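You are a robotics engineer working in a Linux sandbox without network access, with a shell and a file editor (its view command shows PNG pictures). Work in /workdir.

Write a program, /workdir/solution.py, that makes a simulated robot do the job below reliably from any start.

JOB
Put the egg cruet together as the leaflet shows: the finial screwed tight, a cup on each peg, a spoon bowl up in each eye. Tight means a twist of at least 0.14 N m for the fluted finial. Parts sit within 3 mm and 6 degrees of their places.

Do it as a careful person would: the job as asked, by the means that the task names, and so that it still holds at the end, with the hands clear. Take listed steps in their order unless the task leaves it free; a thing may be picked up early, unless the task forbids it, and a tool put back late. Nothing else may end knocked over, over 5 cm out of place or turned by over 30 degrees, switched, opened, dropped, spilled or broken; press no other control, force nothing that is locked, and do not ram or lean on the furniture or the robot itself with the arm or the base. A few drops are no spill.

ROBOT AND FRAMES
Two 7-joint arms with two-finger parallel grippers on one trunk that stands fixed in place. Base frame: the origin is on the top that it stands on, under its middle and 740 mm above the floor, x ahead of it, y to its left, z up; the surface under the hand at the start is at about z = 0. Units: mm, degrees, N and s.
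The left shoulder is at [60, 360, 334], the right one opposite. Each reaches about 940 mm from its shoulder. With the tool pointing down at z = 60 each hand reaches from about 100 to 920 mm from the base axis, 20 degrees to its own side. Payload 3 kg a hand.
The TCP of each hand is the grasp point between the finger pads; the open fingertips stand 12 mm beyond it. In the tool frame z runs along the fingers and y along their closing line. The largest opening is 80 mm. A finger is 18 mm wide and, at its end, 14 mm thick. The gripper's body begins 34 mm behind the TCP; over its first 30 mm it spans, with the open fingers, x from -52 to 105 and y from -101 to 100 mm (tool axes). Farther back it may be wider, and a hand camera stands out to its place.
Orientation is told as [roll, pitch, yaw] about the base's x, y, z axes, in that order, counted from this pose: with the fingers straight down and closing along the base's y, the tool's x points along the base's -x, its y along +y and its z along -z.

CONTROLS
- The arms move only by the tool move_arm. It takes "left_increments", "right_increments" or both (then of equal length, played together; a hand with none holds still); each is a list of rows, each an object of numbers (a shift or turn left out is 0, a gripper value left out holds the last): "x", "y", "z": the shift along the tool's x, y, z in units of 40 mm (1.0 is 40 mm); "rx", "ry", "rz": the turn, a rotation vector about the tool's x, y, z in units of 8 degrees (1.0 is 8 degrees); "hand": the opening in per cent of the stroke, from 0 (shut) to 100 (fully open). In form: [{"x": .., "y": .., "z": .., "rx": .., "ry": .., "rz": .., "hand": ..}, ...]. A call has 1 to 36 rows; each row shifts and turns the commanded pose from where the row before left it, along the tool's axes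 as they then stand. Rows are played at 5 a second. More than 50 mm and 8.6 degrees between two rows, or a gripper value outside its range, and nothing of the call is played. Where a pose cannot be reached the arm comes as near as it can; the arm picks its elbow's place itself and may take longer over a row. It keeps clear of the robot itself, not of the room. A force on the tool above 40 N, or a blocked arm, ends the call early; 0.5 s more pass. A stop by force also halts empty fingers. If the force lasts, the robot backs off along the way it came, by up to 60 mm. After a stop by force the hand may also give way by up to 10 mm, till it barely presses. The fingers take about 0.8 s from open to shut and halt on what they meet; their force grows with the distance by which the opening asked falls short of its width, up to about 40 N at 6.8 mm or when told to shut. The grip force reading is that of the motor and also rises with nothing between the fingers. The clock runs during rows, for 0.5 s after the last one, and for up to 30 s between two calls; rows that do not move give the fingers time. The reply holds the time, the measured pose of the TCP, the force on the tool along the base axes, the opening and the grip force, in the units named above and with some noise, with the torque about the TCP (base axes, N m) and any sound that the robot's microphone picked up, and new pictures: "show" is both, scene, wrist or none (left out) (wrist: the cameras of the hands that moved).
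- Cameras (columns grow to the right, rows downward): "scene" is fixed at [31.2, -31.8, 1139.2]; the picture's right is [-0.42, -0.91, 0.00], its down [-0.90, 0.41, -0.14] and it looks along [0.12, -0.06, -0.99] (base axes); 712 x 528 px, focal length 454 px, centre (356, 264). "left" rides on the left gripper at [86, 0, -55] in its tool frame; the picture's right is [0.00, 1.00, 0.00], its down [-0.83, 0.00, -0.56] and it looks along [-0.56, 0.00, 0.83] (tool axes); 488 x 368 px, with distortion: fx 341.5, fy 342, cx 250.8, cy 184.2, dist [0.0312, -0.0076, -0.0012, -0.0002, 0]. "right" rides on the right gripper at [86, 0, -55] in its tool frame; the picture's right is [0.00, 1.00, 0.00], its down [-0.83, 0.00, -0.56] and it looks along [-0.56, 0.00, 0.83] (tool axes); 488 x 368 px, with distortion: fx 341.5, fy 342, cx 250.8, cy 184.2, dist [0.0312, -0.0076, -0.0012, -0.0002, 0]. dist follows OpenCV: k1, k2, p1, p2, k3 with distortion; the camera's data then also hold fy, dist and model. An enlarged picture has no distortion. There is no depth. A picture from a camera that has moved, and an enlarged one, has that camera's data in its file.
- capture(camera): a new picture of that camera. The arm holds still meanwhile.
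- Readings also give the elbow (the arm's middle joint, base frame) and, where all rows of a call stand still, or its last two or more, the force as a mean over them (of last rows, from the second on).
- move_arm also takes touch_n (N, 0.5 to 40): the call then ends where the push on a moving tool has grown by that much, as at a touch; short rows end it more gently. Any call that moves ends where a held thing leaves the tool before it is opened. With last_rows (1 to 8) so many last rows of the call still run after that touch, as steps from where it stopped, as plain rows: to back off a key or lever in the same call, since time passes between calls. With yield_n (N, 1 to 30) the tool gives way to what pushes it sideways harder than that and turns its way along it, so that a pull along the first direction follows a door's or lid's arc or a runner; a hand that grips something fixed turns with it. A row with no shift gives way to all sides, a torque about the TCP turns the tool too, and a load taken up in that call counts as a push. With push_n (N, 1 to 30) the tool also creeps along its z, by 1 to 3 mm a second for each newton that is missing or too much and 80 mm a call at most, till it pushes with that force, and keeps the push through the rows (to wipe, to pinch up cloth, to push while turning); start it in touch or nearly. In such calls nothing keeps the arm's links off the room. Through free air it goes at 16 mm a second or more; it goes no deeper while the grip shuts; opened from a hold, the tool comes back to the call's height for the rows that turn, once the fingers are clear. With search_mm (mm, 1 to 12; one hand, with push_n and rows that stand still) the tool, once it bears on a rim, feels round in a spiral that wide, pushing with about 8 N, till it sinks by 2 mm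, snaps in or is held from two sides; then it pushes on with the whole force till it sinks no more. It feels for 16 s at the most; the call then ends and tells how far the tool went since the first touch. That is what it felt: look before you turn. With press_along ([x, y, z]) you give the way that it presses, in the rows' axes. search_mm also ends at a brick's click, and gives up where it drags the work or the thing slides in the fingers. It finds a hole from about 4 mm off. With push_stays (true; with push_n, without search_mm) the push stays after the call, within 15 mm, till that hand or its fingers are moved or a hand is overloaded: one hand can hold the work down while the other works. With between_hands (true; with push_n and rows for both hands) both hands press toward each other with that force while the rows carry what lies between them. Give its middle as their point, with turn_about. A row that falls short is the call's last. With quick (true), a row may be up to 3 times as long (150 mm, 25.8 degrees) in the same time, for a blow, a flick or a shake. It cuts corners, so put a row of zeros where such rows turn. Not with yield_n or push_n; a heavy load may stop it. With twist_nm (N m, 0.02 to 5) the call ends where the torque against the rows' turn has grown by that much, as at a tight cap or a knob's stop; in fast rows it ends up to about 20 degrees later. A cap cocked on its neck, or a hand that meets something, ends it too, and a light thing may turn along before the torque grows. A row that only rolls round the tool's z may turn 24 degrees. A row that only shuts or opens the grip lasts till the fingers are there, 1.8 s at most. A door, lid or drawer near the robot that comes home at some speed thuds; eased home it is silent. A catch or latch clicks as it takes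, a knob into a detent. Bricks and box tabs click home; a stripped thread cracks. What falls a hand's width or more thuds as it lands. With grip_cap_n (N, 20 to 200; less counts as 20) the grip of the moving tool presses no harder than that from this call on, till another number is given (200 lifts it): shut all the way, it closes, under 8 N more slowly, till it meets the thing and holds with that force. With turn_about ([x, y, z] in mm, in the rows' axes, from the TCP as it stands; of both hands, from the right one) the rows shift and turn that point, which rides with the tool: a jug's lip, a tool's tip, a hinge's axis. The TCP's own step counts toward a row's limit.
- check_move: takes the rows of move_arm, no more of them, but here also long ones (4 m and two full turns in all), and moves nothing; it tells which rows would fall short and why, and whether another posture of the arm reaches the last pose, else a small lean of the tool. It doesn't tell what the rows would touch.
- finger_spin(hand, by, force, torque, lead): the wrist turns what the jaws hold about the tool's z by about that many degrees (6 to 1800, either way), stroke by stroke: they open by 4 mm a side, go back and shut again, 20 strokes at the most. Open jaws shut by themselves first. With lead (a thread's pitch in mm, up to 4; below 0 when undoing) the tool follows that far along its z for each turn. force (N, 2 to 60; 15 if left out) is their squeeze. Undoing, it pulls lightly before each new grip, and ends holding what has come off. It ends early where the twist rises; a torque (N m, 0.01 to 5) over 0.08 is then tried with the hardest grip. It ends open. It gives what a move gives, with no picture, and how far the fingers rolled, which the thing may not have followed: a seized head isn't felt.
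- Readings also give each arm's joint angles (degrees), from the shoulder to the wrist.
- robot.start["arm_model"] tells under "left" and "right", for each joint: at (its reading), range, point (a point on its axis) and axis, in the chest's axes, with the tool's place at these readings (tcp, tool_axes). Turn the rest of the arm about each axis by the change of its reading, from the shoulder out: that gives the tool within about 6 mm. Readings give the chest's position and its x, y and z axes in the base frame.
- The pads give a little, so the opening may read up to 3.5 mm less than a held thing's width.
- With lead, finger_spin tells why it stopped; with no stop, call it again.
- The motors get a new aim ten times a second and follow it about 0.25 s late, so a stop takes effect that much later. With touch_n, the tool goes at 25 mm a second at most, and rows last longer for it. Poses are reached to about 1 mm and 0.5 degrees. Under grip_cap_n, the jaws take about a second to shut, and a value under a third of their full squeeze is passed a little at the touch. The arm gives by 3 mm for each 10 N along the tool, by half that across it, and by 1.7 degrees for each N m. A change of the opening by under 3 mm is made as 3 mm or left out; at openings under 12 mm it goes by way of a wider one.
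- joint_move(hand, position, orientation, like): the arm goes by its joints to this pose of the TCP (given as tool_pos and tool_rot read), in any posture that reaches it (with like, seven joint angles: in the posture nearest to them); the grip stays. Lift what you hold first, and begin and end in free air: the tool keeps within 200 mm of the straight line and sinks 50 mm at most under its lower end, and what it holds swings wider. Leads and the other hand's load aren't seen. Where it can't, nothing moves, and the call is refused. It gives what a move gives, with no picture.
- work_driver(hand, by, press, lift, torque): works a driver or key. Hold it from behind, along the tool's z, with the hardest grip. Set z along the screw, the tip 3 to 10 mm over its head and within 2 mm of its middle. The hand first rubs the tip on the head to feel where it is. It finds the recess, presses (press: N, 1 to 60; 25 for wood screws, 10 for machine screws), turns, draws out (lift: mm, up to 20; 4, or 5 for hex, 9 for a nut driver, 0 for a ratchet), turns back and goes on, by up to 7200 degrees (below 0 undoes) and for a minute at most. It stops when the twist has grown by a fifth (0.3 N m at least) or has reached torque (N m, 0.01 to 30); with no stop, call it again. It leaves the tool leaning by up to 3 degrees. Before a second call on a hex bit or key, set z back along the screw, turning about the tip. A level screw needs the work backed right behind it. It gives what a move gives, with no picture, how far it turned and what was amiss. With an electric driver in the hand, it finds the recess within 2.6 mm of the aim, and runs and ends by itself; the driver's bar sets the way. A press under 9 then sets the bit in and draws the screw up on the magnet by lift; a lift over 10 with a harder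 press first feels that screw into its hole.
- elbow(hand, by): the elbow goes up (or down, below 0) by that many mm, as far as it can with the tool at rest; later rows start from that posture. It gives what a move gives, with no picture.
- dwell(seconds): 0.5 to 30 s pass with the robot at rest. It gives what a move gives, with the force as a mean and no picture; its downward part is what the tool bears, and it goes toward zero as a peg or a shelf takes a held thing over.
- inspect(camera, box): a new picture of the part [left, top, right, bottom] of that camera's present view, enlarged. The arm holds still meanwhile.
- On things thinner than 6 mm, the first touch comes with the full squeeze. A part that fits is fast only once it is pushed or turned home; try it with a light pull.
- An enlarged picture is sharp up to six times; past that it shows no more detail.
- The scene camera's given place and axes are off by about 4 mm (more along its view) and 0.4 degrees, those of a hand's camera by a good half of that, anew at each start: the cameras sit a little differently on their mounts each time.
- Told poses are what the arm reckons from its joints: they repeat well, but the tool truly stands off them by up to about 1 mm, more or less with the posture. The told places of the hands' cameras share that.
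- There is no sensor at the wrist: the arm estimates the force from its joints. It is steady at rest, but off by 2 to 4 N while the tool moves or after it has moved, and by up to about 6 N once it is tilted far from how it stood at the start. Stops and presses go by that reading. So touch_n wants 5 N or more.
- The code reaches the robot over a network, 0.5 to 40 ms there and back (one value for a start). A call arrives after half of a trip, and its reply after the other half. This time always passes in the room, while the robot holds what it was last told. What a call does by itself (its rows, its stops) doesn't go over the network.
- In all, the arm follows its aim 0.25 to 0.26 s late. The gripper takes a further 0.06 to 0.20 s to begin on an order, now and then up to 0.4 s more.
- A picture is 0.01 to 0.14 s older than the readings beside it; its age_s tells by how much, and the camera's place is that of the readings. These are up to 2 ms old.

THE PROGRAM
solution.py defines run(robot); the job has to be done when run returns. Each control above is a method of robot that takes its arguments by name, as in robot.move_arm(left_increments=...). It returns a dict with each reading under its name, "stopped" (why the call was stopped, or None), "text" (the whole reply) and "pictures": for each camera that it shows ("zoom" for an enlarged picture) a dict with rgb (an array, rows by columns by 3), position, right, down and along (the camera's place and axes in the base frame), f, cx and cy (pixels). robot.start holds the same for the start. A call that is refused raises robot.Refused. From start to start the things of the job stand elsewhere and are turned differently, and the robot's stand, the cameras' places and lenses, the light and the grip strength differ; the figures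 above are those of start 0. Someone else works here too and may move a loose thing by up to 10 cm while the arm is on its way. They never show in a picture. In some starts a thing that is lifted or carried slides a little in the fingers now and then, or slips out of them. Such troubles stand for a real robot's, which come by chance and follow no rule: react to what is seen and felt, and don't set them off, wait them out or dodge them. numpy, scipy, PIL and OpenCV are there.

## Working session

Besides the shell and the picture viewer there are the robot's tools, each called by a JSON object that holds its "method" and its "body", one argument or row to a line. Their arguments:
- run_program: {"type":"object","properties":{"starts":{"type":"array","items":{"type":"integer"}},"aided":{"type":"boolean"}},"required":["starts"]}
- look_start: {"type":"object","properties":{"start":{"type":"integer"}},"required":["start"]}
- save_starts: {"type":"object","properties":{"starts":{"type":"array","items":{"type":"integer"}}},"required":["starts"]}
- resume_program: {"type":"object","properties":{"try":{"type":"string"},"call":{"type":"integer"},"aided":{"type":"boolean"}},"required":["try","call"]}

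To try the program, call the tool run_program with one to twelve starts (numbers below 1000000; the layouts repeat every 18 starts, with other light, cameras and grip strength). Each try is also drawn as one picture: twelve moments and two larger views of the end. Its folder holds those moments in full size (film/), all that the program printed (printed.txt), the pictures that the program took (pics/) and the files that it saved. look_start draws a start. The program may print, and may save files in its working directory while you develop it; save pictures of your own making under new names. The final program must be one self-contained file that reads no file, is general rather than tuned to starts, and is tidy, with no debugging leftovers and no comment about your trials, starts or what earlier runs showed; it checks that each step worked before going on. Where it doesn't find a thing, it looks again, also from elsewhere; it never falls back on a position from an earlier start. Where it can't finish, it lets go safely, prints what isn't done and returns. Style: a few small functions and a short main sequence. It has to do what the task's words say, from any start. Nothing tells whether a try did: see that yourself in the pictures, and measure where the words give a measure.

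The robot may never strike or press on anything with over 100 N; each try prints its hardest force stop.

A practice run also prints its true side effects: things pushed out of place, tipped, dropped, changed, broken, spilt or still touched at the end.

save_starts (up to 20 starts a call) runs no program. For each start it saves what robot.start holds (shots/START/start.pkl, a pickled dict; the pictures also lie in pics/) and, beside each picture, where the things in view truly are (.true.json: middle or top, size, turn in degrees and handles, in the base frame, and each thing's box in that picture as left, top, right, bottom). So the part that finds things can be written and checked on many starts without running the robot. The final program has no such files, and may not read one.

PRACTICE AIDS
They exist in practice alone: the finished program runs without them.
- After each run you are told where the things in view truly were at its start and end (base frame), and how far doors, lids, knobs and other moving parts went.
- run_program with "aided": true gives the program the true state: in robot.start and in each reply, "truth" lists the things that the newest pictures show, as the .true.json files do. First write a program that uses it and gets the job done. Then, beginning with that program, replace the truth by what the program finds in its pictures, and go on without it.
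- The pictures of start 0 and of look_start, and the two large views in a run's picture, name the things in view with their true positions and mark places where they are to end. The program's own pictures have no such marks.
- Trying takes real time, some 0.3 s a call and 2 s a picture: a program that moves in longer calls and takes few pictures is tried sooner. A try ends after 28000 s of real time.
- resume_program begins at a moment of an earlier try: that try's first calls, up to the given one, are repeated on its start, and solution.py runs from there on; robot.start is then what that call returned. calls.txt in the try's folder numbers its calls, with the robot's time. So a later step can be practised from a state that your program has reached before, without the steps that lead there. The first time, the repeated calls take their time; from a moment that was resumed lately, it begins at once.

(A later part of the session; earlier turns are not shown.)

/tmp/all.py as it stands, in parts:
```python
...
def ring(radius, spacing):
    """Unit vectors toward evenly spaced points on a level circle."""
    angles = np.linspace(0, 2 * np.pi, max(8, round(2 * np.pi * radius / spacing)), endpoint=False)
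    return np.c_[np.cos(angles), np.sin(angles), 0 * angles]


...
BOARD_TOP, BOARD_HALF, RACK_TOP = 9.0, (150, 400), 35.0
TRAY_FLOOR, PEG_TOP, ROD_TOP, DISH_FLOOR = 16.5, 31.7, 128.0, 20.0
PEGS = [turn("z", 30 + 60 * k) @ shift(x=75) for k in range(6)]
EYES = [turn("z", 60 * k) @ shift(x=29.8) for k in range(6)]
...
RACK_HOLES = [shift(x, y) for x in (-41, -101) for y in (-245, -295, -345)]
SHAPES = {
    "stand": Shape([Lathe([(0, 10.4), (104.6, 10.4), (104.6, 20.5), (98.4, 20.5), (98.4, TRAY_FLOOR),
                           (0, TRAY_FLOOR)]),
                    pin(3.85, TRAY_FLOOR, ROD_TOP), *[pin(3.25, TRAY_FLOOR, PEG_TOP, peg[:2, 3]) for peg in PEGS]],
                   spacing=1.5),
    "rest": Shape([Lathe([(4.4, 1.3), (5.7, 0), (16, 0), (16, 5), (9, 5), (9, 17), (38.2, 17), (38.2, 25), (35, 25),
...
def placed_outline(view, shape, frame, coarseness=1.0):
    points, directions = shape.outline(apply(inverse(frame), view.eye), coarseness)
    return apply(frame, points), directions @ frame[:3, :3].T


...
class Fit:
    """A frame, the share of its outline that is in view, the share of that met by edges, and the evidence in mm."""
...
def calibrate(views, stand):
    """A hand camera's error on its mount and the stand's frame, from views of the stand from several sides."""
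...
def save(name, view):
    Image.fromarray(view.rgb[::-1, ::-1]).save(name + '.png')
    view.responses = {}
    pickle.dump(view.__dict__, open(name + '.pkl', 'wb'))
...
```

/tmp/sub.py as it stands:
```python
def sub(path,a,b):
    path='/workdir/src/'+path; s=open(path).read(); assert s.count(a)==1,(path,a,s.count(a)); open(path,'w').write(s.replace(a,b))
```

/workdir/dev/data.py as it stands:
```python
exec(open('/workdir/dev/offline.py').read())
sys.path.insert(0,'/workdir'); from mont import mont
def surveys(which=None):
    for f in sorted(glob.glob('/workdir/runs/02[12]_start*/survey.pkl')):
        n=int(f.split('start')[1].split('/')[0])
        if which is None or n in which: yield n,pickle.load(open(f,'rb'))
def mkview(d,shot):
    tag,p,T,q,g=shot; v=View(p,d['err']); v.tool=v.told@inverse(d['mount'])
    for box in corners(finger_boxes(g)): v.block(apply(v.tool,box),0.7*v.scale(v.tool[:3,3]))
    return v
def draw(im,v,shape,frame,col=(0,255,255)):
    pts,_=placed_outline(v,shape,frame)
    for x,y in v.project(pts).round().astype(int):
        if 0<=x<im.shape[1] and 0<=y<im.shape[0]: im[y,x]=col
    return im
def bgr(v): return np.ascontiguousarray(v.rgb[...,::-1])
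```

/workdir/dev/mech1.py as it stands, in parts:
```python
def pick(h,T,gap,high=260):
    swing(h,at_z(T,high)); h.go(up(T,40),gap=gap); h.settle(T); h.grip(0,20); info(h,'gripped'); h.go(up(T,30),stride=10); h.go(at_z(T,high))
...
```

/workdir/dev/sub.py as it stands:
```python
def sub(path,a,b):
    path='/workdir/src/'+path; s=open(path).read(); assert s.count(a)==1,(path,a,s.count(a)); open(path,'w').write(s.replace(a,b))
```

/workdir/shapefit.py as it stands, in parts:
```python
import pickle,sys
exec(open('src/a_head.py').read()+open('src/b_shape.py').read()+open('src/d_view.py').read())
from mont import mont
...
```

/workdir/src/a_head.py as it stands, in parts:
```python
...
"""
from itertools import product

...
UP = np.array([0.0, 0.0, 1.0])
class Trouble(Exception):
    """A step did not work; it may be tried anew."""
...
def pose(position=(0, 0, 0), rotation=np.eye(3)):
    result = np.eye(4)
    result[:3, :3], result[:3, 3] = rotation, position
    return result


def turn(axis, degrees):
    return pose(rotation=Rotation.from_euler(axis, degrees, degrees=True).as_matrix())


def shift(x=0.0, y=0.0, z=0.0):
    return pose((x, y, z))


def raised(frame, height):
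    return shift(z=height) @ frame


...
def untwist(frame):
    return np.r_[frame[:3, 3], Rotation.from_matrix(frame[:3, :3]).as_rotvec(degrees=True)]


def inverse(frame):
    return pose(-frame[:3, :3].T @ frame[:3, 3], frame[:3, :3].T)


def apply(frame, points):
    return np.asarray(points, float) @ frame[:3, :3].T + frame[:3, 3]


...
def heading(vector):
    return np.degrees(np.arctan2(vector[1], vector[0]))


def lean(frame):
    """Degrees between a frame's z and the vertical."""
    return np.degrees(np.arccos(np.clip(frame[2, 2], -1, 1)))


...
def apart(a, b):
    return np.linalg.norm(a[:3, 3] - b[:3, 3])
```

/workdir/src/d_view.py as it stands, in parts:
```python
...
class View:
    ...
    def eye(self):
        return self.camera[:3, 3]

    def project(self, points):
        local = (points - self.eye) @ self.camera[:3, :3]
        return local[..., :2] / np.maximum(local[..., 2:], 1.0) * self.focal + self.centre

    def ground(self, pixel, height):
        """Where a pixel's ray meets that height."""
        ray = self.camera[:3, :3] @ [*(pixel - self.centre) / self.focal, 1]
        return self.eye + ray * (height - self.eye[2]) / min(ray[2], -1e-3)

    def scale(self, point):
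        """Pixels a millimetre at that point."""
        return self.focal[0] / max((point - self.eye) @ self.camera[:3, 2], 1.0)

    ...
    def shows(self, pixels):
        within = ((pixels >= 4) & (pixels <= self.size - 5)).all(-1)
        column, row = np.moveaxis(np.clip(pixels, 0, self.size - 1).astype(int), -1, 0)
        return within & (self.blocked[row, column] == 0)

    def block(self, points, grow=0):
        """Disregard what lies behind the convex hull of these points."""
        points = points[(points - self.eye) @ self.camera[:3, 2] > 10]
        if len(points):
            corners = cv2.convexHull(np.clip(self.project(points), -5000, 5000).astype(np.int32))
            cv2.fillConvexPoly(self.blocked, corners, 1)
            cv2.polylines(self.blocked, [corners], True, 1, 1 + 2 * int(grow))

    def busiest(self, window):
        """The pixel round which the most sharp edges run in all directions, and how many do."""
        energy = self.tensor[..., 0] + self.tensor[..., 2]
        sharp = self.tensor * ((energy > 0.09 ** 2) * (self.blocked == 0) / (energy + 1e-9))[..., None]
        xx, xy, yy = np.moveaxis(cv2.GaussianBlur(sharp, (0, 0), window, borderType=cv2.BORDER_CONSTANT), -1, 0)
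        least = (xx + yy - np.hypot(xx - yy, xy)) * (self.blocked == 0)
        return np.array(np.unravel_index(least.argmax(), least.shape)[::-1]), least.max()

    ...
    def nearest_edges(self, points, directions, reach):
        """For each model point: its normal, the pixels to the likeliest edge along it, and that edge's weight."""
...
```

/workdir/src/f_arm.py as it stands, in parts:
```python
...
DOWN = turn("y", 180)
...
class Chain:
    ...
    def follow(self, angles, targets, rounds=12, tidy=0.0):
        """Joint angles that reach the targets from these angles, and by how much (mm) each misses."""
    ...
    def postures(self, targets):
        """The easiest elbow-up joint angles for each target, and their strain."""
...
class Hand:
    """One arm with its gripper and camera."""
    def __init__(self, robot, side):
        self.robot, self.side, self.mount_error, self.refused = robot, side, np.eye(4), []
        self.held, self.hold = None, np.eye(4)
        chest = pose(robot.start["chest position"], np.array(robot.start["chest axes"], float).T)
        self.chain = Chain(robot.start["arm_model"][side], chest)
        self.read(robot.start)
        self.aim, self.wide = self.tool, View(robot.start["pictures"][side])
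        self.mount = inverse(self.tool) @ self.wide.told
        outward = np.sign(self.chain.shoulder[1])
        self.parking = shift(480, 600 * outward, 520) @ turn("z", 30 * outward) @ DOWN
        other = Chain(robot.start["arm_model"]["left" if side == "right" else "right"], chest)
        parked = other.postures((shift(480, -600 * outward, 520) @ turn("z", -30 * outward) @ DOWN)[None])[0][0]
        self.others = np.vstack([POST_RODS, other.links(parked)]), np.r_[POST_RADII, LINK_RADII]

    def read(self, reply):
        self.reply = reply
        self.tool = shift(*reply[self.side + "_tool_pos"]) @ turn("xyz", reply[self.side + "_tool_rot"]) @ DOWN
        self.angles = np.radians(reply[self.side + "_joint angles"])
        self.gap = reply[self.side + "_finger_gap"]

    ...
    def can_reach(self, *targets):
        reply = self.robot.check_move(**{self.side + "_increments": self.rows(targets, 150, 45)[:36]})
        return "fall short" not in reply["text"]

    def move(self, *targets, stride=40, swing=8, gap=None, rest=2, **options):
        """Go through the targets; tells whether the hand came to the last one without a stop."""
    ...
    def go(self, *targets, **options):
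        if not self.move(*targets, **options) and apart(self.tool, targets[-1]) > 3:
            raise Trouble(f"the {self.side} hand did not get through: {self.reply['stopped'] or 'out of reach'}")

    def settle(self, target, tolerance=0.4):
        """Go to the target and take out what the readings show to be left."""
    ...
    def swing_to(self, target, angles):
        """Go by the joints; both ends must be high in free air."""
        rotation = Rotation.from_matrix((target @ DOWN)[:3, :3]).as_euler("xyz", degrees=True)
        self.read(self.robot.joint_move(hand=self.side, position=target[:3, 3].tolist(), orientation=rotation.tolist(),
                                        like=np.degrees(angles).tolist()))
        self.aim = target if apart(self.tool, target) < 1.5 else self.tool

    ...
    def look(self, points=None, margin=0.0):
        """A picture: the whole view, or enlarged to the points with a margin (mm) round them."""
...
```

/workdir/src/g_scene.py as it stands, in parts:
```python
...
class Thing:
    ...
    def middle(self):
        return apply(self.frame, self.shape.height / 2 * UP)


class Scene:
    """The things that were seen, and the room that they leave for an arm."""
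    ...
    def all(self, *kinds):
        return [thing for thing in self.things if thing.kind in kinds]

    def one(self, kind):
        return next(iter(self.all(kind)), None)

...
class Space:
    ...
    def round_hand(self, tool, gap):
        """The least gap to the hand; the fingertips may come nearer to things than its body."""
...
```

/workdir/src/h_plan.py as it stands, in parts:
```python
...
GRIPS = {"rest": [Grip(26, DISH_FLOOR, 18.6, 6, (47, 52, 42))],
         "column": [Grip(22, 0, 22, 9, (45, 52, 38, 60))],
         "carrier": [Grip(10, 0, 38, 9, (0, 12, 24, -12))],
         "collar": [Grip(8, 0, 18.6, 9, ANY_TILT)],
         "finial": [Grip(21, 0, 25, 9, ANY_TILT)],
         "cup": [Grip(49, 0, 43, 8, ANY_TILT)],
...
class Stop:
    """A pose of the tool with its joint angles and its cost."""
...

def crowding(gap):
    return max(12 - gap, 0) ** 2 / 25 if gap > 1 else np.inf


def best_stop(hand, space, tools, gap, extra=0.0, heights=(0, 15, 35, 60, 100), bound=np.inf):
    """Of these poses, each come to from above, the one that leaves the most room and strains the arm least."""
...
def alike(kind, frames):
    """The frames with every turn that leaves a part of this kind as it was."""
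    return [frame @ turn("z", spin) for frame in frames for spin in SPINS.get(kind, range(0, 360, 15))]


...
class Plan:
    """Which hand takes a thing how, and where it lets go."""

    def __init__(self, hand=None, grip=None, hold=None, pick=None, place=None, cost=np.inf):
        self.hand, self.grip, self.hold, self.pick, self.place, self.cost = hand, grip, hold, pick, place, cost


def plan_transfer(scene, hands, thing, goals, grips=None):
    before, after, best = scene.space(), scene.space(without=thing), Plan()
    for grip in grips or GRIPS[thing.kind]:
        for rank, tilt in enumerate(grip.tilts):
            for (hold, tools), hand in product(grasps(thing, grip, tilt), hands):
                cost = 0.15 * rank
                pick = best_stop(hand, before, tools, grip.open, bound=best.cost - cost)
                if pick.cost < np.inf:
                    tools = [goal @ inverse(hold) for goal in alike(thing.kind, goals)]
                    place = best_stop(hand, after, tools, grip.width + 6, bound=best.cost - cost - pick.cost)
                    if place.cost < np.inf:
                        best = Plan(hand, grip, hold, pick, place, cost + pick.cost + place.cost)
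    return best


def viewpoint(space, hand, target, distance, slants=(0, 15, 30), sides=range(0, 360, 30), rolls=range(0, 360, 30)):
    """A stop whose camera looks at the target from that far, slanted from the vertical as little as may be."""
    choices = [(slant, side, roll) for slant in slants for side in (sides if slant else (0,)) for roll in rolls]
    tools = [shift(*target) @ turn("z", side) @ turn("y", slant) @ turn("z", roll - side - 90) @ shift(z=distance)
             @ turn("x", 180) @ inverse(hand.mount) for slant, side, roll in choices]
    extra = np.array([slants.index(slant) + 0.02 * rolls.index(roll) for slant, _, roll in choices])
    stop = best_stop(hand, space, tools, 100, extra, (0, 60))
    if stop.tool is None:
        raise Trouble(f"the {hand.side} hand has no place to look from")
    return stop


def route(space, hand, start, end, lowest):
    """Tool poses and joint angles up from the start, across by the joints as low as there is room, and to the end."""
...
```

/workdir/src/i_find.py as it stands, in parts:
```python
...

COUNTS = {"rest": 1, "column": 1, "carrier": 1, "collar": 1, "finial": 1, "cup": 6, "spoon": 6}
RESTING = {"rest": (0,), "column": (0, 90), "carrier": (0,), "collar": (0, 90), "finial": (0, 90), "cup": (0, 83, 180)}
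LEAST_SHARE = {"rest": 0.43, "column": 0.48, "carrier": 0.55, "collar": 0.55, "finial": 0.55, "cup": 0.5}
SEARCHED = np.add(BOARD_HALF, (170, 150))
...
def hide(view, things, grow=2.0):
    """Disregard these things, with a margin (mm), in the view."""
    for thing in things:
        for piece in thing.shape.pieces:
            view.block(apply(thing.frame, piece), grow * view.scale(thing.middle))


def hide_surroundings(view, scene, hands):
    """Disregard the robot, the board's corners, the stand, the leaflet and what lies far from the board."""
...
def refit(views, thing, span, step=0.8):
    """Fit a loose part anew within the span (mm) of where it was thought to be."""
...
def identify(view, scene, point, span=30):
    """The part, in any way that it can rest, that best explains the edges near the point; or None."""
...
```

View /workdir/v/m.png

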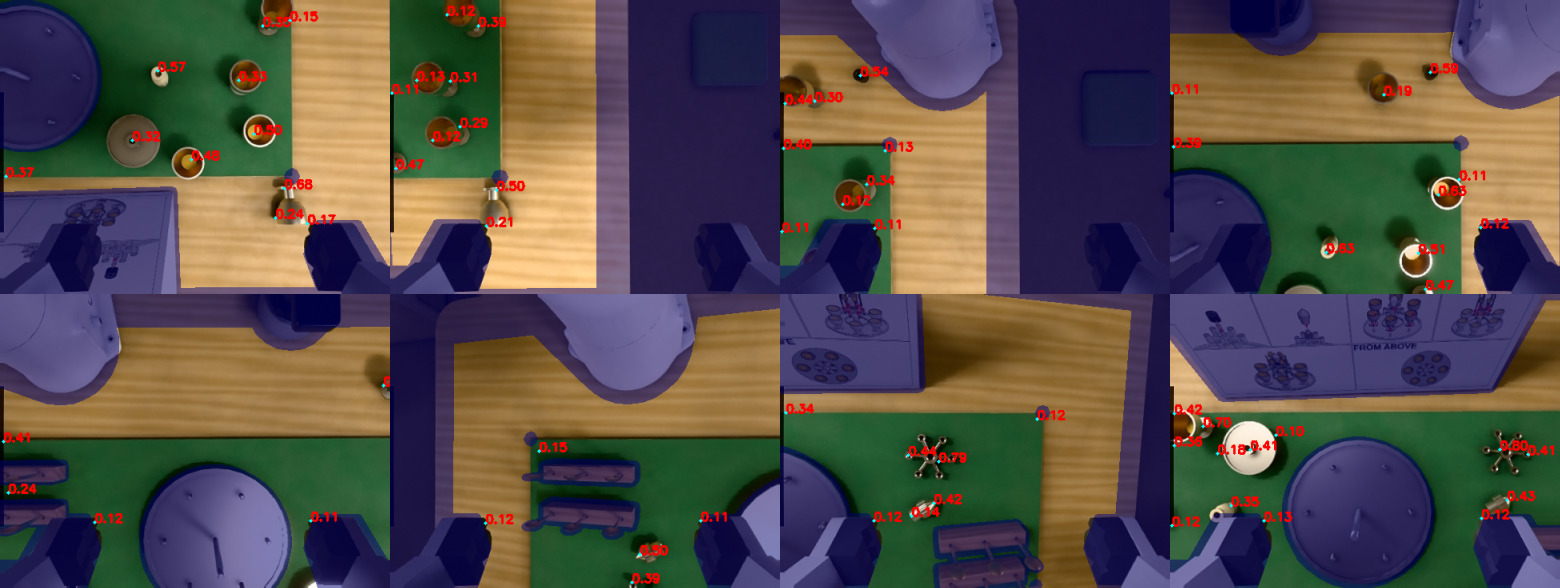

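```bash
cd /workdir && python3 - <<'E'
exec(open('/workdir/dev/sub.py').read())
sub('d_view.py','''(pixels >= 4) & (pixels <= self.size - 5)''','''(pixels >= 7) & (pixels <= self.size - 8)''')
sub('d_view.py','''    def busiest(self, window):
        """The pixel round which the most sharp edges run in all directions, and how many do."""
        energy = self.tensor[..., 0] + self.tensor[..., 2]
        sharp = self.tensor * ((energy > 0.09 ** 2) * (self.blocked == 0) / (energy + 1e-9))[..., None]
        xx, xy, yy = np.moveaxis(cv2.GaussianBlur(sharp, (0, 0), window, borderType=cv2.BORDER_CONSTANT), -1, 0)
        least = (xx + yy - np.hypot(xx - yy, xy)) * (self.blocked == 0)
''','''    def busiest(self, window, contrast):
        """The pixel, well inside the picture, round which the most edges run in all directions, and how many do."""
        energy, free = self.tensor[..., 0] + self.tensor[..., 2], cv2.dilate(self.blocked, np.ones((7, 7))) == 0
        sharp = self.tensor * ((energy > contrast ** 2) * free / (energy + 1e-9))[..., None]
        xx, xy, yy = np.moveaxis(cv2.GaussianBlur(sharp, (0, 0), window), -1, 0)
        least = np.pad(((xx + yy - np.hypot(xx - yy, xy)) * free)[25:-25, 25:-25], 25)
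''')
sub('g_scene.py','''    def one(self, kind):''','''    def loose(self, *kinds):
        return [thing for thing in self.all(*kinds) if thing.seat is None]

    def drop(self, *things):
        self.things = [thing for thing in self.things if thing not in things]

    def add(self, new):
        """Enter a part, in place of any that was thought to lie there."""
        self.drop(*(old for old in self.loose(*RESTING)
                    if np.linalg.norm((old.middle - new.middle)[:2]) < 0.7 * (old.shape.radius + new.shape.radius)))
        self.things.append(new)

    def one(self, kind):''')
sub('h_plan.py','''def plan_transfer(scene, hands, thing, goals, grips=None):
    before, after, best = scene.space(), scene.space(without=thing), Plan()
    for grip in grips or GRIPS[thing.kind]:
''','''def plan_place(space, hand, kind, grip, hold, goals, bound=np.inf):
    tools = [goal @ inverse(hold) for goal in alike(kind, goals)]
    return best_stop(hand, space, tools, grip.width + 6, bound=bound)


def plan_transfer(scene, hands, thing, goals, bound=np.inf):
    before, after, best = scene.space(), scene.space(without=thing), Plan(cost=bound)
    for grip in GRIPS[thing.kind]:
''')
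sub('h_plan.py','''                    tools = [goal @ inverse(hold) for goal in alike(thing.kind, goals)]
                    place = best_stop(hand, after, tools, grip.width + 6, bound=best.cost - cost - pick.cost)
                    if place.cost < np.inf:
                        best = Plan(hand, grip, hold, pick, place, cost + pick.cost + place.cost)
''','''                    place = plan_place(after, hand, thing.kind, grip, hold, goals, best.cost - cost - pick.cost)
                    if place.cost < np.inf:
                        best = Plan(thing, hand, grip, hold, pick, place, cost + pick.cost + place.cost)
''')
sub('h_plan.py','''    def __init__(self, hand=None, grip=None, hold=None, pick=None, place=None, cost=np.inf):
        self.hand, self.grip, self.hold, self.pick, self.place, self.cost = hand, grip, hold, pick, place, cost
''','''    def __init__(self, thing=None, hand=None, grip=None, hold=None, pick=None, place=None, cost=np.inf):
        self.thing, self.hand, self.grip, self.hold = thing, hand, grip, hold
        self.pick, self.place, self.cost = pick, place, cost
''')
sub('h_plan.py','''def crowding(gap):''','''def above(hand, stop, height):
    tool = raised(stop.tool, height)
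    return Stop(tool, hand.chain.follow(stop.angles, tool[None], 20, 1.0)[0][0])


def stop_at(hand, tool):
    return Stop(tool, hand.chain.postures(tool[None])[0][0])


def crowding(gap):''')
sub('f_arm.py','''self.held, self.hold = None, np.eye(4)''','''self.held, self.hold, self.held_by = None, np.eye(4), None''')
sub('i_find.py','''COUNTS = {"rest": 1, "column": 1, "carrier": 1, "collar": 1, "finial": 1, "cup": 6, "spoon": 6}
''','')
E
cat > src/j_cell.py <<'E'


# ---------------------------------------------------------------- moving about and looking

class Cell:
    """The two hands and the scene that they work in; one hand is parked while the other works."""

    def __init__(self, robot):
        self.robot, self.scene = robot, Scene()
        self.hands = [Hand(robot, side) for side in ("left", "right")]
        self.active = self.hands[1]

    def traverse(self, hand, stop, lowest):
        tools, angles = route(self.scene.space(hand.held), hand, Stop(hand.tool, hand.angles), stop, lowest)
        hand.go(*tools, rest=0)
        if not hand.held and np.abs(hand.angles - angles[-1]).max() > 0.35:
            with suppress(self.robot.Refused):
                hand.swing_to(tools[-1], angles[-1])
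        hand.go(stop.tool, rest=3)

    def park(self, hand):
        if apart(hand.tool, hand.parking) > 20:
            self.traverse(hand, stop_at(hand, hand.parking), 380)

    def travel(self, hand, stop, lowest=240):
        self.park(self.hands[hand is self.hands[0]])
        self.active = hand
        self.traverse(hand, stop, lowest)

    def go_and_view(self, point, distance, **options):
        """Bring a camera, that of the working hand if it can, to look at the point; gives its hand."""
        for hand in sorted(self.hands, key=lambda hand: hand is not self.active):
            stop = viewpoint(self.scene.space(), hand, point, distance, **options)
            if stop.cost < 3:
                self.travel(hand, stop, 240 if self.scene.one("leaflet") else 380)
                return hand
        raise Trouble("there is no place to look from")

    def find_stand(self):
        """Find the stand and the board that it stands on."""
        for y in (0, -250, 250):
            view, guess = self.go_and_view((350, y, 0), 520, rolls=(0, 180)).look(), shift(350, y, BOARD_TOP)
            fit = locate([view], SHAPES["stand"], guess, guess, (160, 280, 0, 0, 0, 0), (50, 50, 15, 0, 0, 0), 4, 8)
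            board = locate([view], SHAPES["board"], fit.frame, fit.frame, (0, 0, 0, 0, 0, 30), (1, 1, 1, 0, 0, 20), 4)
            if fit.share > 0.42 and board.share > 0.42:
                frame = shift(*fit.frame[:2, 3], BOARD_TOP) @ turn("z", heading(board.frame[:, 0]))
                self.scene.things += [Thing("stand", frame), Thing("board", frame)]
                return
        raise Trouble("the stand was not found")

    def set_up_camera(self, hand):
        """Learn how the hand's camera sits, from views of the stand; gives the stand's frame as this arm sees it."""
        stand, views = self.scene.one("stand").frame, []
        for side, height in ((-100, 285), (0, 185), (100, 235), (-50, 210), (50, 260)):
            side = side * np.sign(hand.chain.shoulder[1]) + heading(stand[:3, 3] - hand.chain.shoulder)
            tool = shift(*stand[:2, 3], height) @ turn("z", side) @ shift(x=-15) @ turn("y", 12) @ DOWN
            self.travel(hand, stop_at(hand, tool), 240 if views else 380)
            views.append(hand.look())
            if len(views) >= 3:
                with suppress(Trouble):
                    hand.mount_error, stand = calibrate(views, stand)
                    return stand
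        raise Trouble(f"the {hand.side} camera could not be set up")

    def find_leaflet(self):
        guess = self.scene.one("board").frame @ shift(BOARD_HALF[0] + 60, 0, -BOARD_TOP)
        for y in (0, 150, -150):
            view = self.go_and_view(apply(guess, (-80, y, 0)), 560, rolls=(180, 150, 210, 0)).look()
            fit = locate([view], SHAPES["leaflet"], guess, guess, (100, 150, 0, 0, 0, 20), (50, 50, 0, 0, 0.3, 10), 6, 4)
            if fit.share > 0.6 and fit.shown > 0.4:
                self.scene.things.append(Thing("leaflet", fit.frame))
                return
        raise Trouble("the leaflet was not found")

    def set_up(self):
        self.find_stand()
        frame = np.mean([self.set_up_camera(hand) for hand in self.hands[::-1]], axis=0)
        self.scene.one("stand").frame = self.scene.one("board").frame = frame
        self.scene.things += [Thing("spoon", frame @ hole) for hole in RACK_HOLES]
        self.find_leaflet()
        self.survey()

    def survey(self, round_=0):
        """Look the whole table over; later rounds look from other places and more keenly."""
        offset = np.array([(0, 0), (50, -150), (-50, 110)][round_ % 3])
        for place in ((100, -280), (-150, -280), (-150, 60), (-150, 400), (100, 400), (100, 60)):
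            with suppress(Trouble):
                self.look_over(apply(self.scene.one("board").frame, (*place + offset, 0)), 0.06 if round_ else 0.09)

    def look_over(self, point, contrast=0.09):
        """Bring the scene up to date round the point: forget the parts that are gone, and enter new ones."""
        hand, scene = self.go_and_view(point, 420, rolls=(0, 180, 30, -30, 150, 210, 90, -90)), self.scene
        view, loose = hand.look(), scene.loose(*RESTING)
        hide_surroundings(view, scene, self.hands)
        hide(view, [thing for thing in scene.things if thing not in loose])
        for thing in sorted(loose, key=lambda thing: -thing.middle[2]):
            fit = Fit([view], thing.shape, thing.frame, 2.0)
            if fit.shown > 0.5 and fit.share < 0.4:
                scene.drop(thing)
            else:
                hide(view, [thing], 3)
        for _ in range(16):
            pixel, busy = view.busiest(8 * view.scale(point), contrast)
            if busy < 0.12:
                break
            spot = view.ground(pixel, 25)
            zoom = hand.look(spot[None], 60)
            hide_surroundings(zoom, scene, self.hands)
            hide(zoom, scene.things, 0.5)
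            view.block(spot + 18 * ring(18, 5))
            if thing := identify(zoom, scene, spot):
                scene.add(thing)
                hide(view, [thing], 3)

    def close_up(self, hand, thing, margin):
        """An enlarged view of the thing, without what stands before it."""
        view = hand.look(apply(thing.frame, thing.shape.hull), margin)
        reach = np.linalg.norm(thing.middle - view.eye) - 15
        hide(view, [other for other in self.scene.all(*GRIPS) if np.linalg.norm(other.middle - view.eye) < reach], 0.5)
        return view
E
cat > src/k_hands.py <<'E'


# ---------------------------------------------------------------- taking and placing

SQUEEZE, HOVER = 20, 60


def choose_plan(cell, things, goals):
    """The best plan for any of the things that the arm's own check agrees with."""
    for _ in range(6):
        best = Plan()
        for thing in things:
            if best.cost > 2.5:
                plan = plan_transfer(cell.scene, cell.hands, thing, goals, best.cost)
                best = plan if plan.thing else best
        if not best.thing:
            raise Trouble(f"there is no way to take the {things[0].kind}")
        cell.travel(best.hand, above(best.hand, best.pick, HOVER))
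        if best.hand.can_reach(best.pick.tool):
            return best
        best.hand.refused.append(best.pick.tool)
    raise Trouble(f"the {things[0].kind} is out of reach")


def sight(cell, hand, thing):
    """Look closely at a thing that is about to be taken; gives the small move that it needs from its known place."""
    view, known = cell.close_up(hand, thing, 14), thing.frame
    if thing.kind == "spoon":
        fit = locate([view], thing.shape, known, known @ shift(z=25), (2, 2, 0, 3, 3, 0), (1.5, 1.5, 0.2, 3, 3, 2))
    else:
        fit = refit([view], thing, 8)
    if fit.share < LEAST_SHARE[thing.kind] - 0.1:
        cell.scene.drop(thing)
        raise Trouble(f"the {thing.kind} is not where it was seen")
    thing.frame = fit.frame
    return fit.frame @ inverse(known)


def check_grip(hand):
    if not max(1.5, hand.held_by.width - 5) < hand.gap < hand.held_by.width + 3:
        raise Trouble(f"the {hand.held.kind} is not in the fingers")


def take(cell, plan):
    """From above the thing: look, go down, grip it and lift it."""
    hand, thing = plan.hand, plan.thing
    change = sight(cell, hand, thing)
    tool = change @ plan.pick.tool
    if thing.kind == "spoon":
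        tool = pose(tool[:3, 3], plan.pick.tool[:3, :3])
    if cell.scene.space().round_hand(tool, plan.grip.open) < 0.5:
        raise Trouble(f"there is no room for the fingers at the {thing.kind}")
    hand.grip(plan.grip.open)
    hand.go(raised(tool, HOVER - 10), rest=0)
    hand.go(tool, stride=20, touch_n=8)
    hand.settle(tool)
    hand.grip(0, SQUEEZE)
    hand.held, hand.hold, hand.held_by = thing, plan.hold, plan.grip
    check_grip(hand)
    hand.go(raised(tool, RACK_TOP + 12 if thing.kind == "spoon" else 25), stride=15)
    check_grip(hand)


def measure_hold(hand, also=()):
    """See how the held thing really sits in the fingers; gives the view."""
    check_grip(hand)
    shape, frame = hand.held.shape, hand.tool @ hand.hold
    view = hand.look(np.vstack([apply(frame, shape.hull), *also]), 8)
    if hand.held.kind == "spoon":
        spans, slack = (3, 0, 3, 5, 9, 0), (3, 0.7, 3, 5, 10, 3)
    else:
        spans, slack = (6, 0, 6, 0, 12, 0), (3, 0.3, 3, 0.7, 4, 0.7)
    fit = locate([view], shape, view.tool @ hand.hold, view.tool, spans, slack, 1.0, 4)
    if fit.share > LEAST_SHARE[hand.held.kind] - 0.1:
        hand.hold = inverse(view.tool) @ fit.frame
    return view


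def nearest_goal(hand, goals):
    """The goal, turned as suits it best, that is nearest to the held thing."""
    frame = hand.tool @ hand.hold
    return min(alike(hand.held.kind, goals), key=lambda goal: np.linalg.norm((goal - frame)[:2] * [30, 30, 0, 1]))


def line_up(cell, hand, goals, clearance):
    """Bring the held thing right over one of the goals, just clear of its pin; gives that goal."""
    for _ in range(4):
        space = cell.scene.space(hand.held)
        stop = plan_place(space, hand, hand.held.kind, hand.held_by, hand.hold, goals)
        if stop.tool is None:
            raise Trouble(f"there is no way to place the {hand.held.kind} as it is held")
        cell.travel(hand, above(hand, stop, clearance + 16), 100)
        if not hand.can_reach(stop.tool):
            hand.refused.append(stop.tool)
            continue
        goal = stop.tool @ hand.hold
        measure_hold(hand)
        tool = goal @ inverse(hand.hold)
        if space.round_hand(tool, hand.held_by.width + 6) > 1 and apart(tool, stop.tool) < 15:
            hand.settle(raised(tool, clearance + 6))
            return goal
    raise Trouble(f"the {hand.held.kind} could not be lined up")


def lower(hand, goal, clearance):
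    """Let the held thing down over its pin until it rests; tells whether it came down all the way."""
    tool = goal @ inverse(hand.hold)
    for _ in range(4):
        hand.move(raised(tool, -3), stride=5, touch_n=7)
        check_grip(hand)
        height = hand.tool[2, 3] - tool[2, 3]
        if height < 3:
            return True
        if height > clearance - 5:
            hand.move(hand.aim, rest=3, push_n=8, search_mm=5, press_along=(-hand.tool[2, :3]).tolist())
            if hand.tool[2, 3] - tool[2, 3] > clearance - 2:
                return False
        sideways = np.clip(0.15 * np.array(hand.reply[hand.side + "_ft_force"][:2]), -1, 1)
        tool = shift(*hand.tool[:2, 3] - tool[:2, 3] + sideways) @ tool
    return False


def let_go(hand):
    """Open just enough, rise clear and open fully."""
    thing, hand.held = hand.held, None
    thing.frame = hand.tool @ hand.hold
    hand.grip(hand.gap + 6.5)
    hand.go(raised(hand.tool, HOVER), stride=15)
    hand.grip(80)


def seat_on_pin(cell, hand, seats, pin_top):
    """Put the held part over the rod or a peg, down to one of the seats; gives that seat."""
    clearance = pin_top - seats[0][2, 3]
    for _ in range(3):
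        goal = line_up(cell, hand, seats, clearance)
        if lower(hand, goal, clearance):
            let_go(hand)
            return goal
        hand.go(raised(hand.tool, clearance + 16 - (hand.tool @ hand.hold)[2, 3] + goal[2, 3]), stride=10)
    raise Trouble(f"the {hand.held.kind} does not go on")


def see_carrier(cell, view):
    """Fit the carrier anew in this view, without what stands in it or over it."""
    carrier = cell.scene.one("carrier")
    hide(view, cell.scene.all("collar", "finial", "spoon"), 0.5)
    fit = locate([view], carrier.shape, carrier.frame, carrier.frame, (2, 2, 0, 0, 0, 6), (2, 2, 0.3, 0.3, 0.3, 6))
    if fit.share > 0.4:
        carrier.frame = fit.frame
    return fit


def spoon_seats(cell, height=0.0):
    carrier, stand = cell.scene.one("carrier").frame, cell.scene.one("stand").frame
    return [shift(*(carrier @ eye @ shift(z=16))[:2, 3], stand[2, 3] + TRAY_FLOOR + DISH_FLOOR + height)
            @ turn("z", heading((carrier @ eye)[:, 0]) + 180) for eye in EYES]


def seat_in_eye(cell, hand, goals):
    """Stand the held spoon in the eye at one of the goals; gives its seat."""
    spoon, eye_top = hand.held, cell.scene.one("carrier").frame[2, 3] + SHAPES["carrier"].height
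    clearance = eye_top - goals[0][2, 3]
    for _ in range(3):
        goal = line_up(cell, hand, goals, clearance)
        for _ in range(4):
            view = measure_hold(hand, [raised(goal, clearance - 6)[:3, 3]])
            spoon.frame = view.tool @ hand.hold
            see_carrier(cell, view)
            goal = min(spoon_seats(cell, SPOON_DROP), key=lambda seat: apart(seat, goal))
            tool = goal @ inverse(hand.hold)
            if np.linalg.norm((spoon.frame - goal)[:2, 3]) < 0.6 and lean(spoon.frame) < 1.5:
                break
            hand.settle(raised(tool, clearance + 6), 0.25)
        else:
            continue
        space = cell.scene.space(spoon)
        while (tool @ hand.hold)[2, 3] > goal[2, 3] - SPOON_DROP + 6 and space.round_hand(raised(tool, -4), hand.gap + 8) > 5:
            tool = raised(tool, -4)
        down = hand.move(tool, stride=5, touch_n=6)
        view = measure_hold(hand)
        frame = view.tool @ hand.hold
        if down and np.linalg.norm(apply(frame, (eye_top - frame[2, 3]) * UP)[:2] - goal[:2, 3]) < 2.5:
            let_go(hand)
            return raised(goal, -SPOON_DROP)
        hand.go(raised(hand.tool, eye_top + 16 - frame[2, 3]), stride=10)
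    raise Trouble("the spoon does not go into its eye")
E
cat > src/l_job.py <<'E'


# ---------------------------------------------------------------- the job

STACK = ("rest", "column", "carrier", "collar", "finial")
THREAD, PITCH, TORQUE, SPOON_DROP = 7.0, 1.25, 0.2, 28.0


def free_seats(cell, kind):
    """The frames in which a part of this kind is still to be let go."""
    stand = cell.scene.one("stand").frame
    if kind in STACK:
        below = sum(SHAPES[part].height for part in STACK[:STACK.index(kind)])
        return [stand @ shift(z=TRAY_FLOOR + below + THREAD * (kind == "finial"))]
    seats = spoon_seats(cell, SPOON_DROP) if kind == "spoon" else [stand @ peg @ shift(z=TRAY_FLOOR) for peg in PEGS]
    taken = [thing.seat for thing in cell.scene.all(kind) if thing.seat is not None]
    seats = [seat for seat in seats if all(np.linalg.norm((seat - other)[:2, 3]) > 12 for other in taken)]
    if kind == "spoon":
        return [max(seats, key=lambda seat: np.linalg.norm(seat[:3, 3] - cell.hands[1].chain.shoulder))]
    return seats


def fetch(cell, kind, round_):
    """Find a loose part of this kind and pick it up; gives the hand."""
    if not cell.scene.loose(kind):
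        cell.survey(round_)
    if not cell.scene.loose(kind):
        raise Trouble(f"no loose {kind} was found")
    seats, things = free_seats(cell, kind), cell.scene.loose(kind)
    things.sort(key=lambda thing: (lean(thing.frame) < 30, -round(thing.middle[0] / 30), -thing.middle[1]))
    if kind != "spoon":
        cell.look_over(things[0].middle)
        things = sorted(cell.scene.loose(kind), key=lambda thing: apart(thing.frame, things[0].frame))
    if not things:
        raise Trouble(f"the {kind} has gone from its place")
    plan = choose_plan(cell, things, seats)
    take(cell, plan)
    return plan.hand


def check_seated(cell, hand, thing, seat):
    """Look whether the part stands in its seat, and enter it there."""
    thing.frame = seat
    view = cell.close_up(hand, thing, 10)
    swing = 4 * (thing.kind == "spoon")
    pivot = seat @ shift(z=58 if swing else 0)
    fit = locate([view], thing.shape, seat, pivot, (2, 2, 0, swing, swing, 0), (2, 2, 0.5, 0.5 + swing, 0.5 + swing, 5))
    if fit.share < LEAST_SHARE[thing.kind] - 0.15:
        cell.scene.drop(thing)
        raise Trouble(f"the {thing.kind} is not seen in its place")
    thing.seat = seat
    if thing.kind in ("carrier", "spoon"):
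        thing.frame = fit.frame


def recover(cell):
    """After trouble: if the fingers hold nothing, get clear with them open."""
    hand = cell.active
    if hand.held:
        with suppress(Trouble):
            return check_grip(hand)
        cell.scene.drop(hand.held)
        hand.held = None
        hand.grip(hand.gap + 8)
    hand.move(raised(hand.tool, max(0, 200 - hand.tool[2, 3])), stride=20)
    hand.grip(80)


def install(cell, kind):
    """Put one part of this kind in its place, trying anew after trouble."""
    for round_ in range(7):
        try:
            hand = cell.active if cell.active.held else fetch(cell, kind, round_)
            thing, seats = hand.held, free_seats(cell, kind)
            if kind == "spoon":
                seat = seat_in_eye(cell, hand, seats)
            else:
                seat = seat_on_pin(cell, hand, seats, BOARD_TOP + (PEG_TOP if kind == "cup" else ROD_TOP))
            return check_seated(cell, hand, thing, seat)
        except (Trouble, cell.robot.Refused) as trouble:
            print(f"{kind}: {trouble}")
            recover(cell)
    raise Trouble(f"a {kind} is not in its place")


def tighten(cell):
    """Screw the finial down until it takes the torque."""
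    finial, hand = cell.scene.one("finial"), cell.active
    grip, bottom, depth = GRIPS["finial"][0], finial.seat[2, 3] - THREAD, 0.0
    for _ in range(6):
        tools = [frame @ shift(z=grip.height + 2 - depth) @ DOWN for frame in alike("finial", [finial.seat])]
        stop = best_stop(hand, cell.scene.space(), tools, grip.open)
        cell.travel(hand, above(hand, stop, 45), 200)
        hand.grip(grip.open)
        hand.go(stop.tool, stride=20, touch_n=8)
        hand.settle(stop.tool)
        hand.grip(0, 200)
        if abs(hand.gap - grip.width) > 3.5:
            raise Trouble("the finial is not between the fingers")
        hand.read(cell.robot.finger_spin(hand=hand.side, by=1500, force=15, torque=TORQUE, lead=PITCH))
        hand.aim, tight = hand.tool, "rose to the torque" in (hand.reply["stopped"] or "")
        depth = min(THREAD, depth + stop.tool[2, 3] - hand.tool[2, 3])
        hand.go(raised(hand.tool, HOVER), stride=15)
        hand.grip(80)
        if tight:
            finial.frame = finial.seat = raised(finial.seat, bottom - finial.seat[2, 3])
            return
    raise Trouble("the finial is not tight")


def run(robot):
    cell = Cell(robot)
    try:
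        cell.set_up()
        for kind in STACK:
            install(cell, kind)
        tighten(cell)
        for kind in 6 * ["cup"] + 6 * ["spoon"]:
            install(cell, kind)
    except (Trouble, robot.Refused) as trouble:
        print(f"Not done: {trouble}")
    cell.park(cell.active)
E
python3 - <<'E'
exec(open('/workdir/dev/sub.py').read())
sub('a_head.py','from itertools','from contextlib import suppress\nfrom itertools')
sub('i_find.py','"cup": 0.5}','"cup": 0.5,\n               "spoon": 0.5}')
sub('h_plan.py','''    stop = best_stop(hand, space, tools, 100, extra, (0, 60))
    if stop.tool is None:
        raise Trouble(f"the {hand.side} hand has no place to look from")
    return stop
''','''    return best_stop(hand, space, tools, 100, extra, (0, 60))
''')
E
cat > dev/debug.py <<'E'


# ---- dev only: logging wrappers
import pickle, time, sys, functools, traceback
from PIL import Image
LOG=open('log.txt','w',buffering=1); STATE={'n':0,'t':0.0,'calls':0,'pic':0}
def log(*a): print('[%d %.0fs]'%(STATE['calls'],STATE['t']),*a,file=LOG)
def P(F): return '(%.1f %.1f %.1f) ln %.1f'%(*F[:3,3],lean(F))
def desc(T): return '(%d %d %d) yaw %d tilt %d'%(*T[:3,3],heading(np.cross(T[:3,1],UP)),np.degrees(np.arcsin(T[2,0])))
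def overlay(name,view,shape,frames):
    im=view.rgb.copy(); im[view.blocked>0]=im[view.blocked>0]*0.75
    for F,cols in zip(frames,(((80,120,255),(80,120,255)),((255,255,0),(255,0,0)))[-len(frames):]):
        pts,dd=placed_outline(view,shape,F); w=view.nearest_edges(pts,dd,max(1,0.3*view.scale(pts.mean(0))))[2]
        for (x,y),ww in zip(view.project(pts).round().astype(int),w):
            if 0<=x<im.shape[1] and 0<=y<im.shape[0]: im[y,x]=cols[int(ww<.4)]
    Image.fromarray(im[::-1,::-1]).save('o%03d_%s.png'%(STATE['calls'],name))
    d={k:v for k,v in view.__dict__.items() if k not in('responses','tensor')}
    pickle.dump((d,frames),open('o%03d_%s.pkl'%(STATE['calls'],name),'wb'))
_locate=locate
def locate(views,shape,frame,pivot,*a,**k):
    fit=_locate(views,shape,frame,pivot,*a,**k); f=sys._getframe(1); who=f.f_code.co_name
    if who=='refit': who=f.f_back.f_code.co_name
    if who not in('identify','calibrate','<listcomp>'):
        kind=[n for n in SHAPES if SHAPES[n] is shape][0]
        log(' ',who,kind,'d',untwist(inverse(pivot)@fit.frame@inverse(frame)@pivot).round(1),'share %.2f shown %.2f ev %.0f'%(fit.share,fit.shown,fit.evidence),P(fit.frame))
        overlay(who+'_'+kind,views[-1],shape,[frame,fit.frame])
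    return fit
def logged(owner,name,fmt):
    f=getattr(owner,name) if owner else globals()[name]
    @functools.wraps(f)
    def g(*a,**k):
        t=time.process_time(); r=f(*a,**k); s=fmt(r,*a,**k)
        if s: log(name,s,'cpu %.0f'%(time.process_time()-t))
        return r
    setattr(owner,name,g) if owner else globals().__setitem__(name,g)
logged(None,'identify',lambda r,v,sc,p,*a:'%s -> %s'%(p[:2].round(),r and (r.kind,r.middle.round(1).tolist(),round(lean(r.frame)))))
logged(None,'calibrate',lambda r,*a:'%s %s'%(untwist(r[0]).round(1),P(r[1])))
logged(None,'choose_plan',lambda p,*a:'%s %s %s cost %.1f | %s -> %s'%(p.thing.kind,p.thing.middle.round(),p.hand.side,p.cost,desc(p.pick.tool),desc(p.place.tool)))
logged(None,'lower',lambda r,h,g,c:'%s dz %.1f'%(r,(h.tool@h.hold)[2,3]-g[2,3]))
logged(None,'take',lambda r,c,p:'gap %.1f'%p.hand.gap)
logged(Scene,'drop',lambda r,s,*t:t and str([(x.kind,x.middle.round().tolist()) for x in t]))
_print=print
def print(*a,**k):
    _print(*a,**k)
    if 'file' not in k: log('!!',*a)
def instrument(robot):
    for name in('move_arm','capture','inspect','check_move','joint_move','finger_spin','dwell'):
        def mk(f,name):
            def g(**k):
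                r=f(**k); STATE['calls']+=1; STATE['t']=r.get('time',STATE['t']) or STATE['t']; s='left' if 'left_increments' in k or k.get('hand')=='left' else 'right'
                if r.get('stopped') or r.get('sound') or (name=='move_arm' and 'out of reach' in r['text']):
                    log('  *',name,(r.get('stopped') or 'reach')[:110],r.get('sound') or '',r[s+'_tool_pos'],'F',r[s+'_ft_force'],'gap',r[s+'_finger_gap'])
                return r
            return g
        setattr(robot,name,mk(getattr(robot,name),name))
_run=run
def run(robot):
    np.set_printoptions(suppress=True,linewidth=200); instrument(robot); t=time.time()
    try: _run(robot)
    finally: log('END real %.0f cpu %.0f'%(time.time()-t,time.process_time()))
E
./build.sh dev/debug.py
```

```text
(no output)
```

{"method": "run_program", "body": {
  "starts": [29]
}}

```text
start 29: the program ran to its end; ended at 667 s after 352 calls; force stops 0; side effects: none; picture: runs/023_start29/film.png
truly, at the start (base frame, mm): spoon rest middle [450.0, 140.0, 24.0], turned -90.0 degrees; cream column middle [327.0, 188.0, 29.0], turned -159.0 degrees; spoon carrier middle [450.0, -180.0, 17.0], turned -90.0 degrees; black collar middle [268.0, 375.0, 16.0], turned -136.0 degrees; plated egg cup middle [219.0, 159.0, 36.0], turned 39.0 degrees; egg spoon middle [254.0, -265.0, 65.0], turned -90.0 degrees; plated egg cup middle [136.0, 104.0, 27.0], turned 3.0 degrees; egg spoon middle [254.0, -315.0, 65.0], turned -90.0 degrees; plated egg cup middle [357.0, 295.0, 36.0], turned -148.0 degrees; egg spoon middle [254.0, -365.0, 65.0], turned -90.0 degrees; plated egg cup middle [549.0, 306.0, 19.0], turned 91.0 degrees; egg spoon middle [314.0, -266.0, 65.0], turned -90.0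 degrees; plated egg cup middle [440.0, 235.0, 36.0], turned -90.0 degrees; egg spoon middle [314.0, -315.0, 65.0], turned -90.0 degrees; plated egg cup middle [459.0, 336.0, 36.0], turned 172.0 degrees; egg spoon middle [314.0, -365.0, 65.0], turned -90.0 degrees
truly, at the end (base frame, mm): spoon rest middle [355.0, -20.0, 40.0], turned -15.0 degrees; cream column middle [341.0, 177.0, 20.0], turned -149.0 degrees; spoon carrier middle [450.0, -180.0, 17.0], turned -90.0 degrees; black collar middle [268.0, 375.0, 16.0], turned -136.0 degrees; plated egg cup middle [219.0, 159.0, 36.0], turned 39.0 degrees; egg spoon middle [254.0, -265.0, 65.0], turned -90.0 degrees; plated egg cup middle [136.0, 104.0, 27.0], turned 3.0 degrees; egg spoon middle [254.0, -315.0, 65.0], turned -90.0 degrees; plated egg cup middle [357.0, 295.0, 36.0], turned -149.0 degrees; egg spoon middle [254.0, -365.0, 65.0], turned -90.0 degrees; plated egg cup middle [549.0, 306.0, 19.0], turned 91.0 degrees; egg spoon middle [314.0, -266.0, 65.0], turned -90.0 degrees; plated egg cup middle [440.0, 235.0, 36.0], turned -90.0 degrees; egg spoon middle [314.0, -315.0, 65.0], turned -90.0 degrees; plated egg cup middle [459.0, 336.0, 36.0], turned 172.0 degrees; egg spoon middle [314.0, -365.0, 65.0], turned -90.0 degrees
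rest: no loose rest was found
column: the left hand did not get through: stopped in row 5 (left hand): the held thing left the tool; the commanded pose is now the measured one
column: there is no way to take the column
column: there is no way to take the column
column: there is no way to take the column
column: there is no way to take the column
column: there is no way to take the column
column: there is no way to take the column
Not done: a column is not in its place
```

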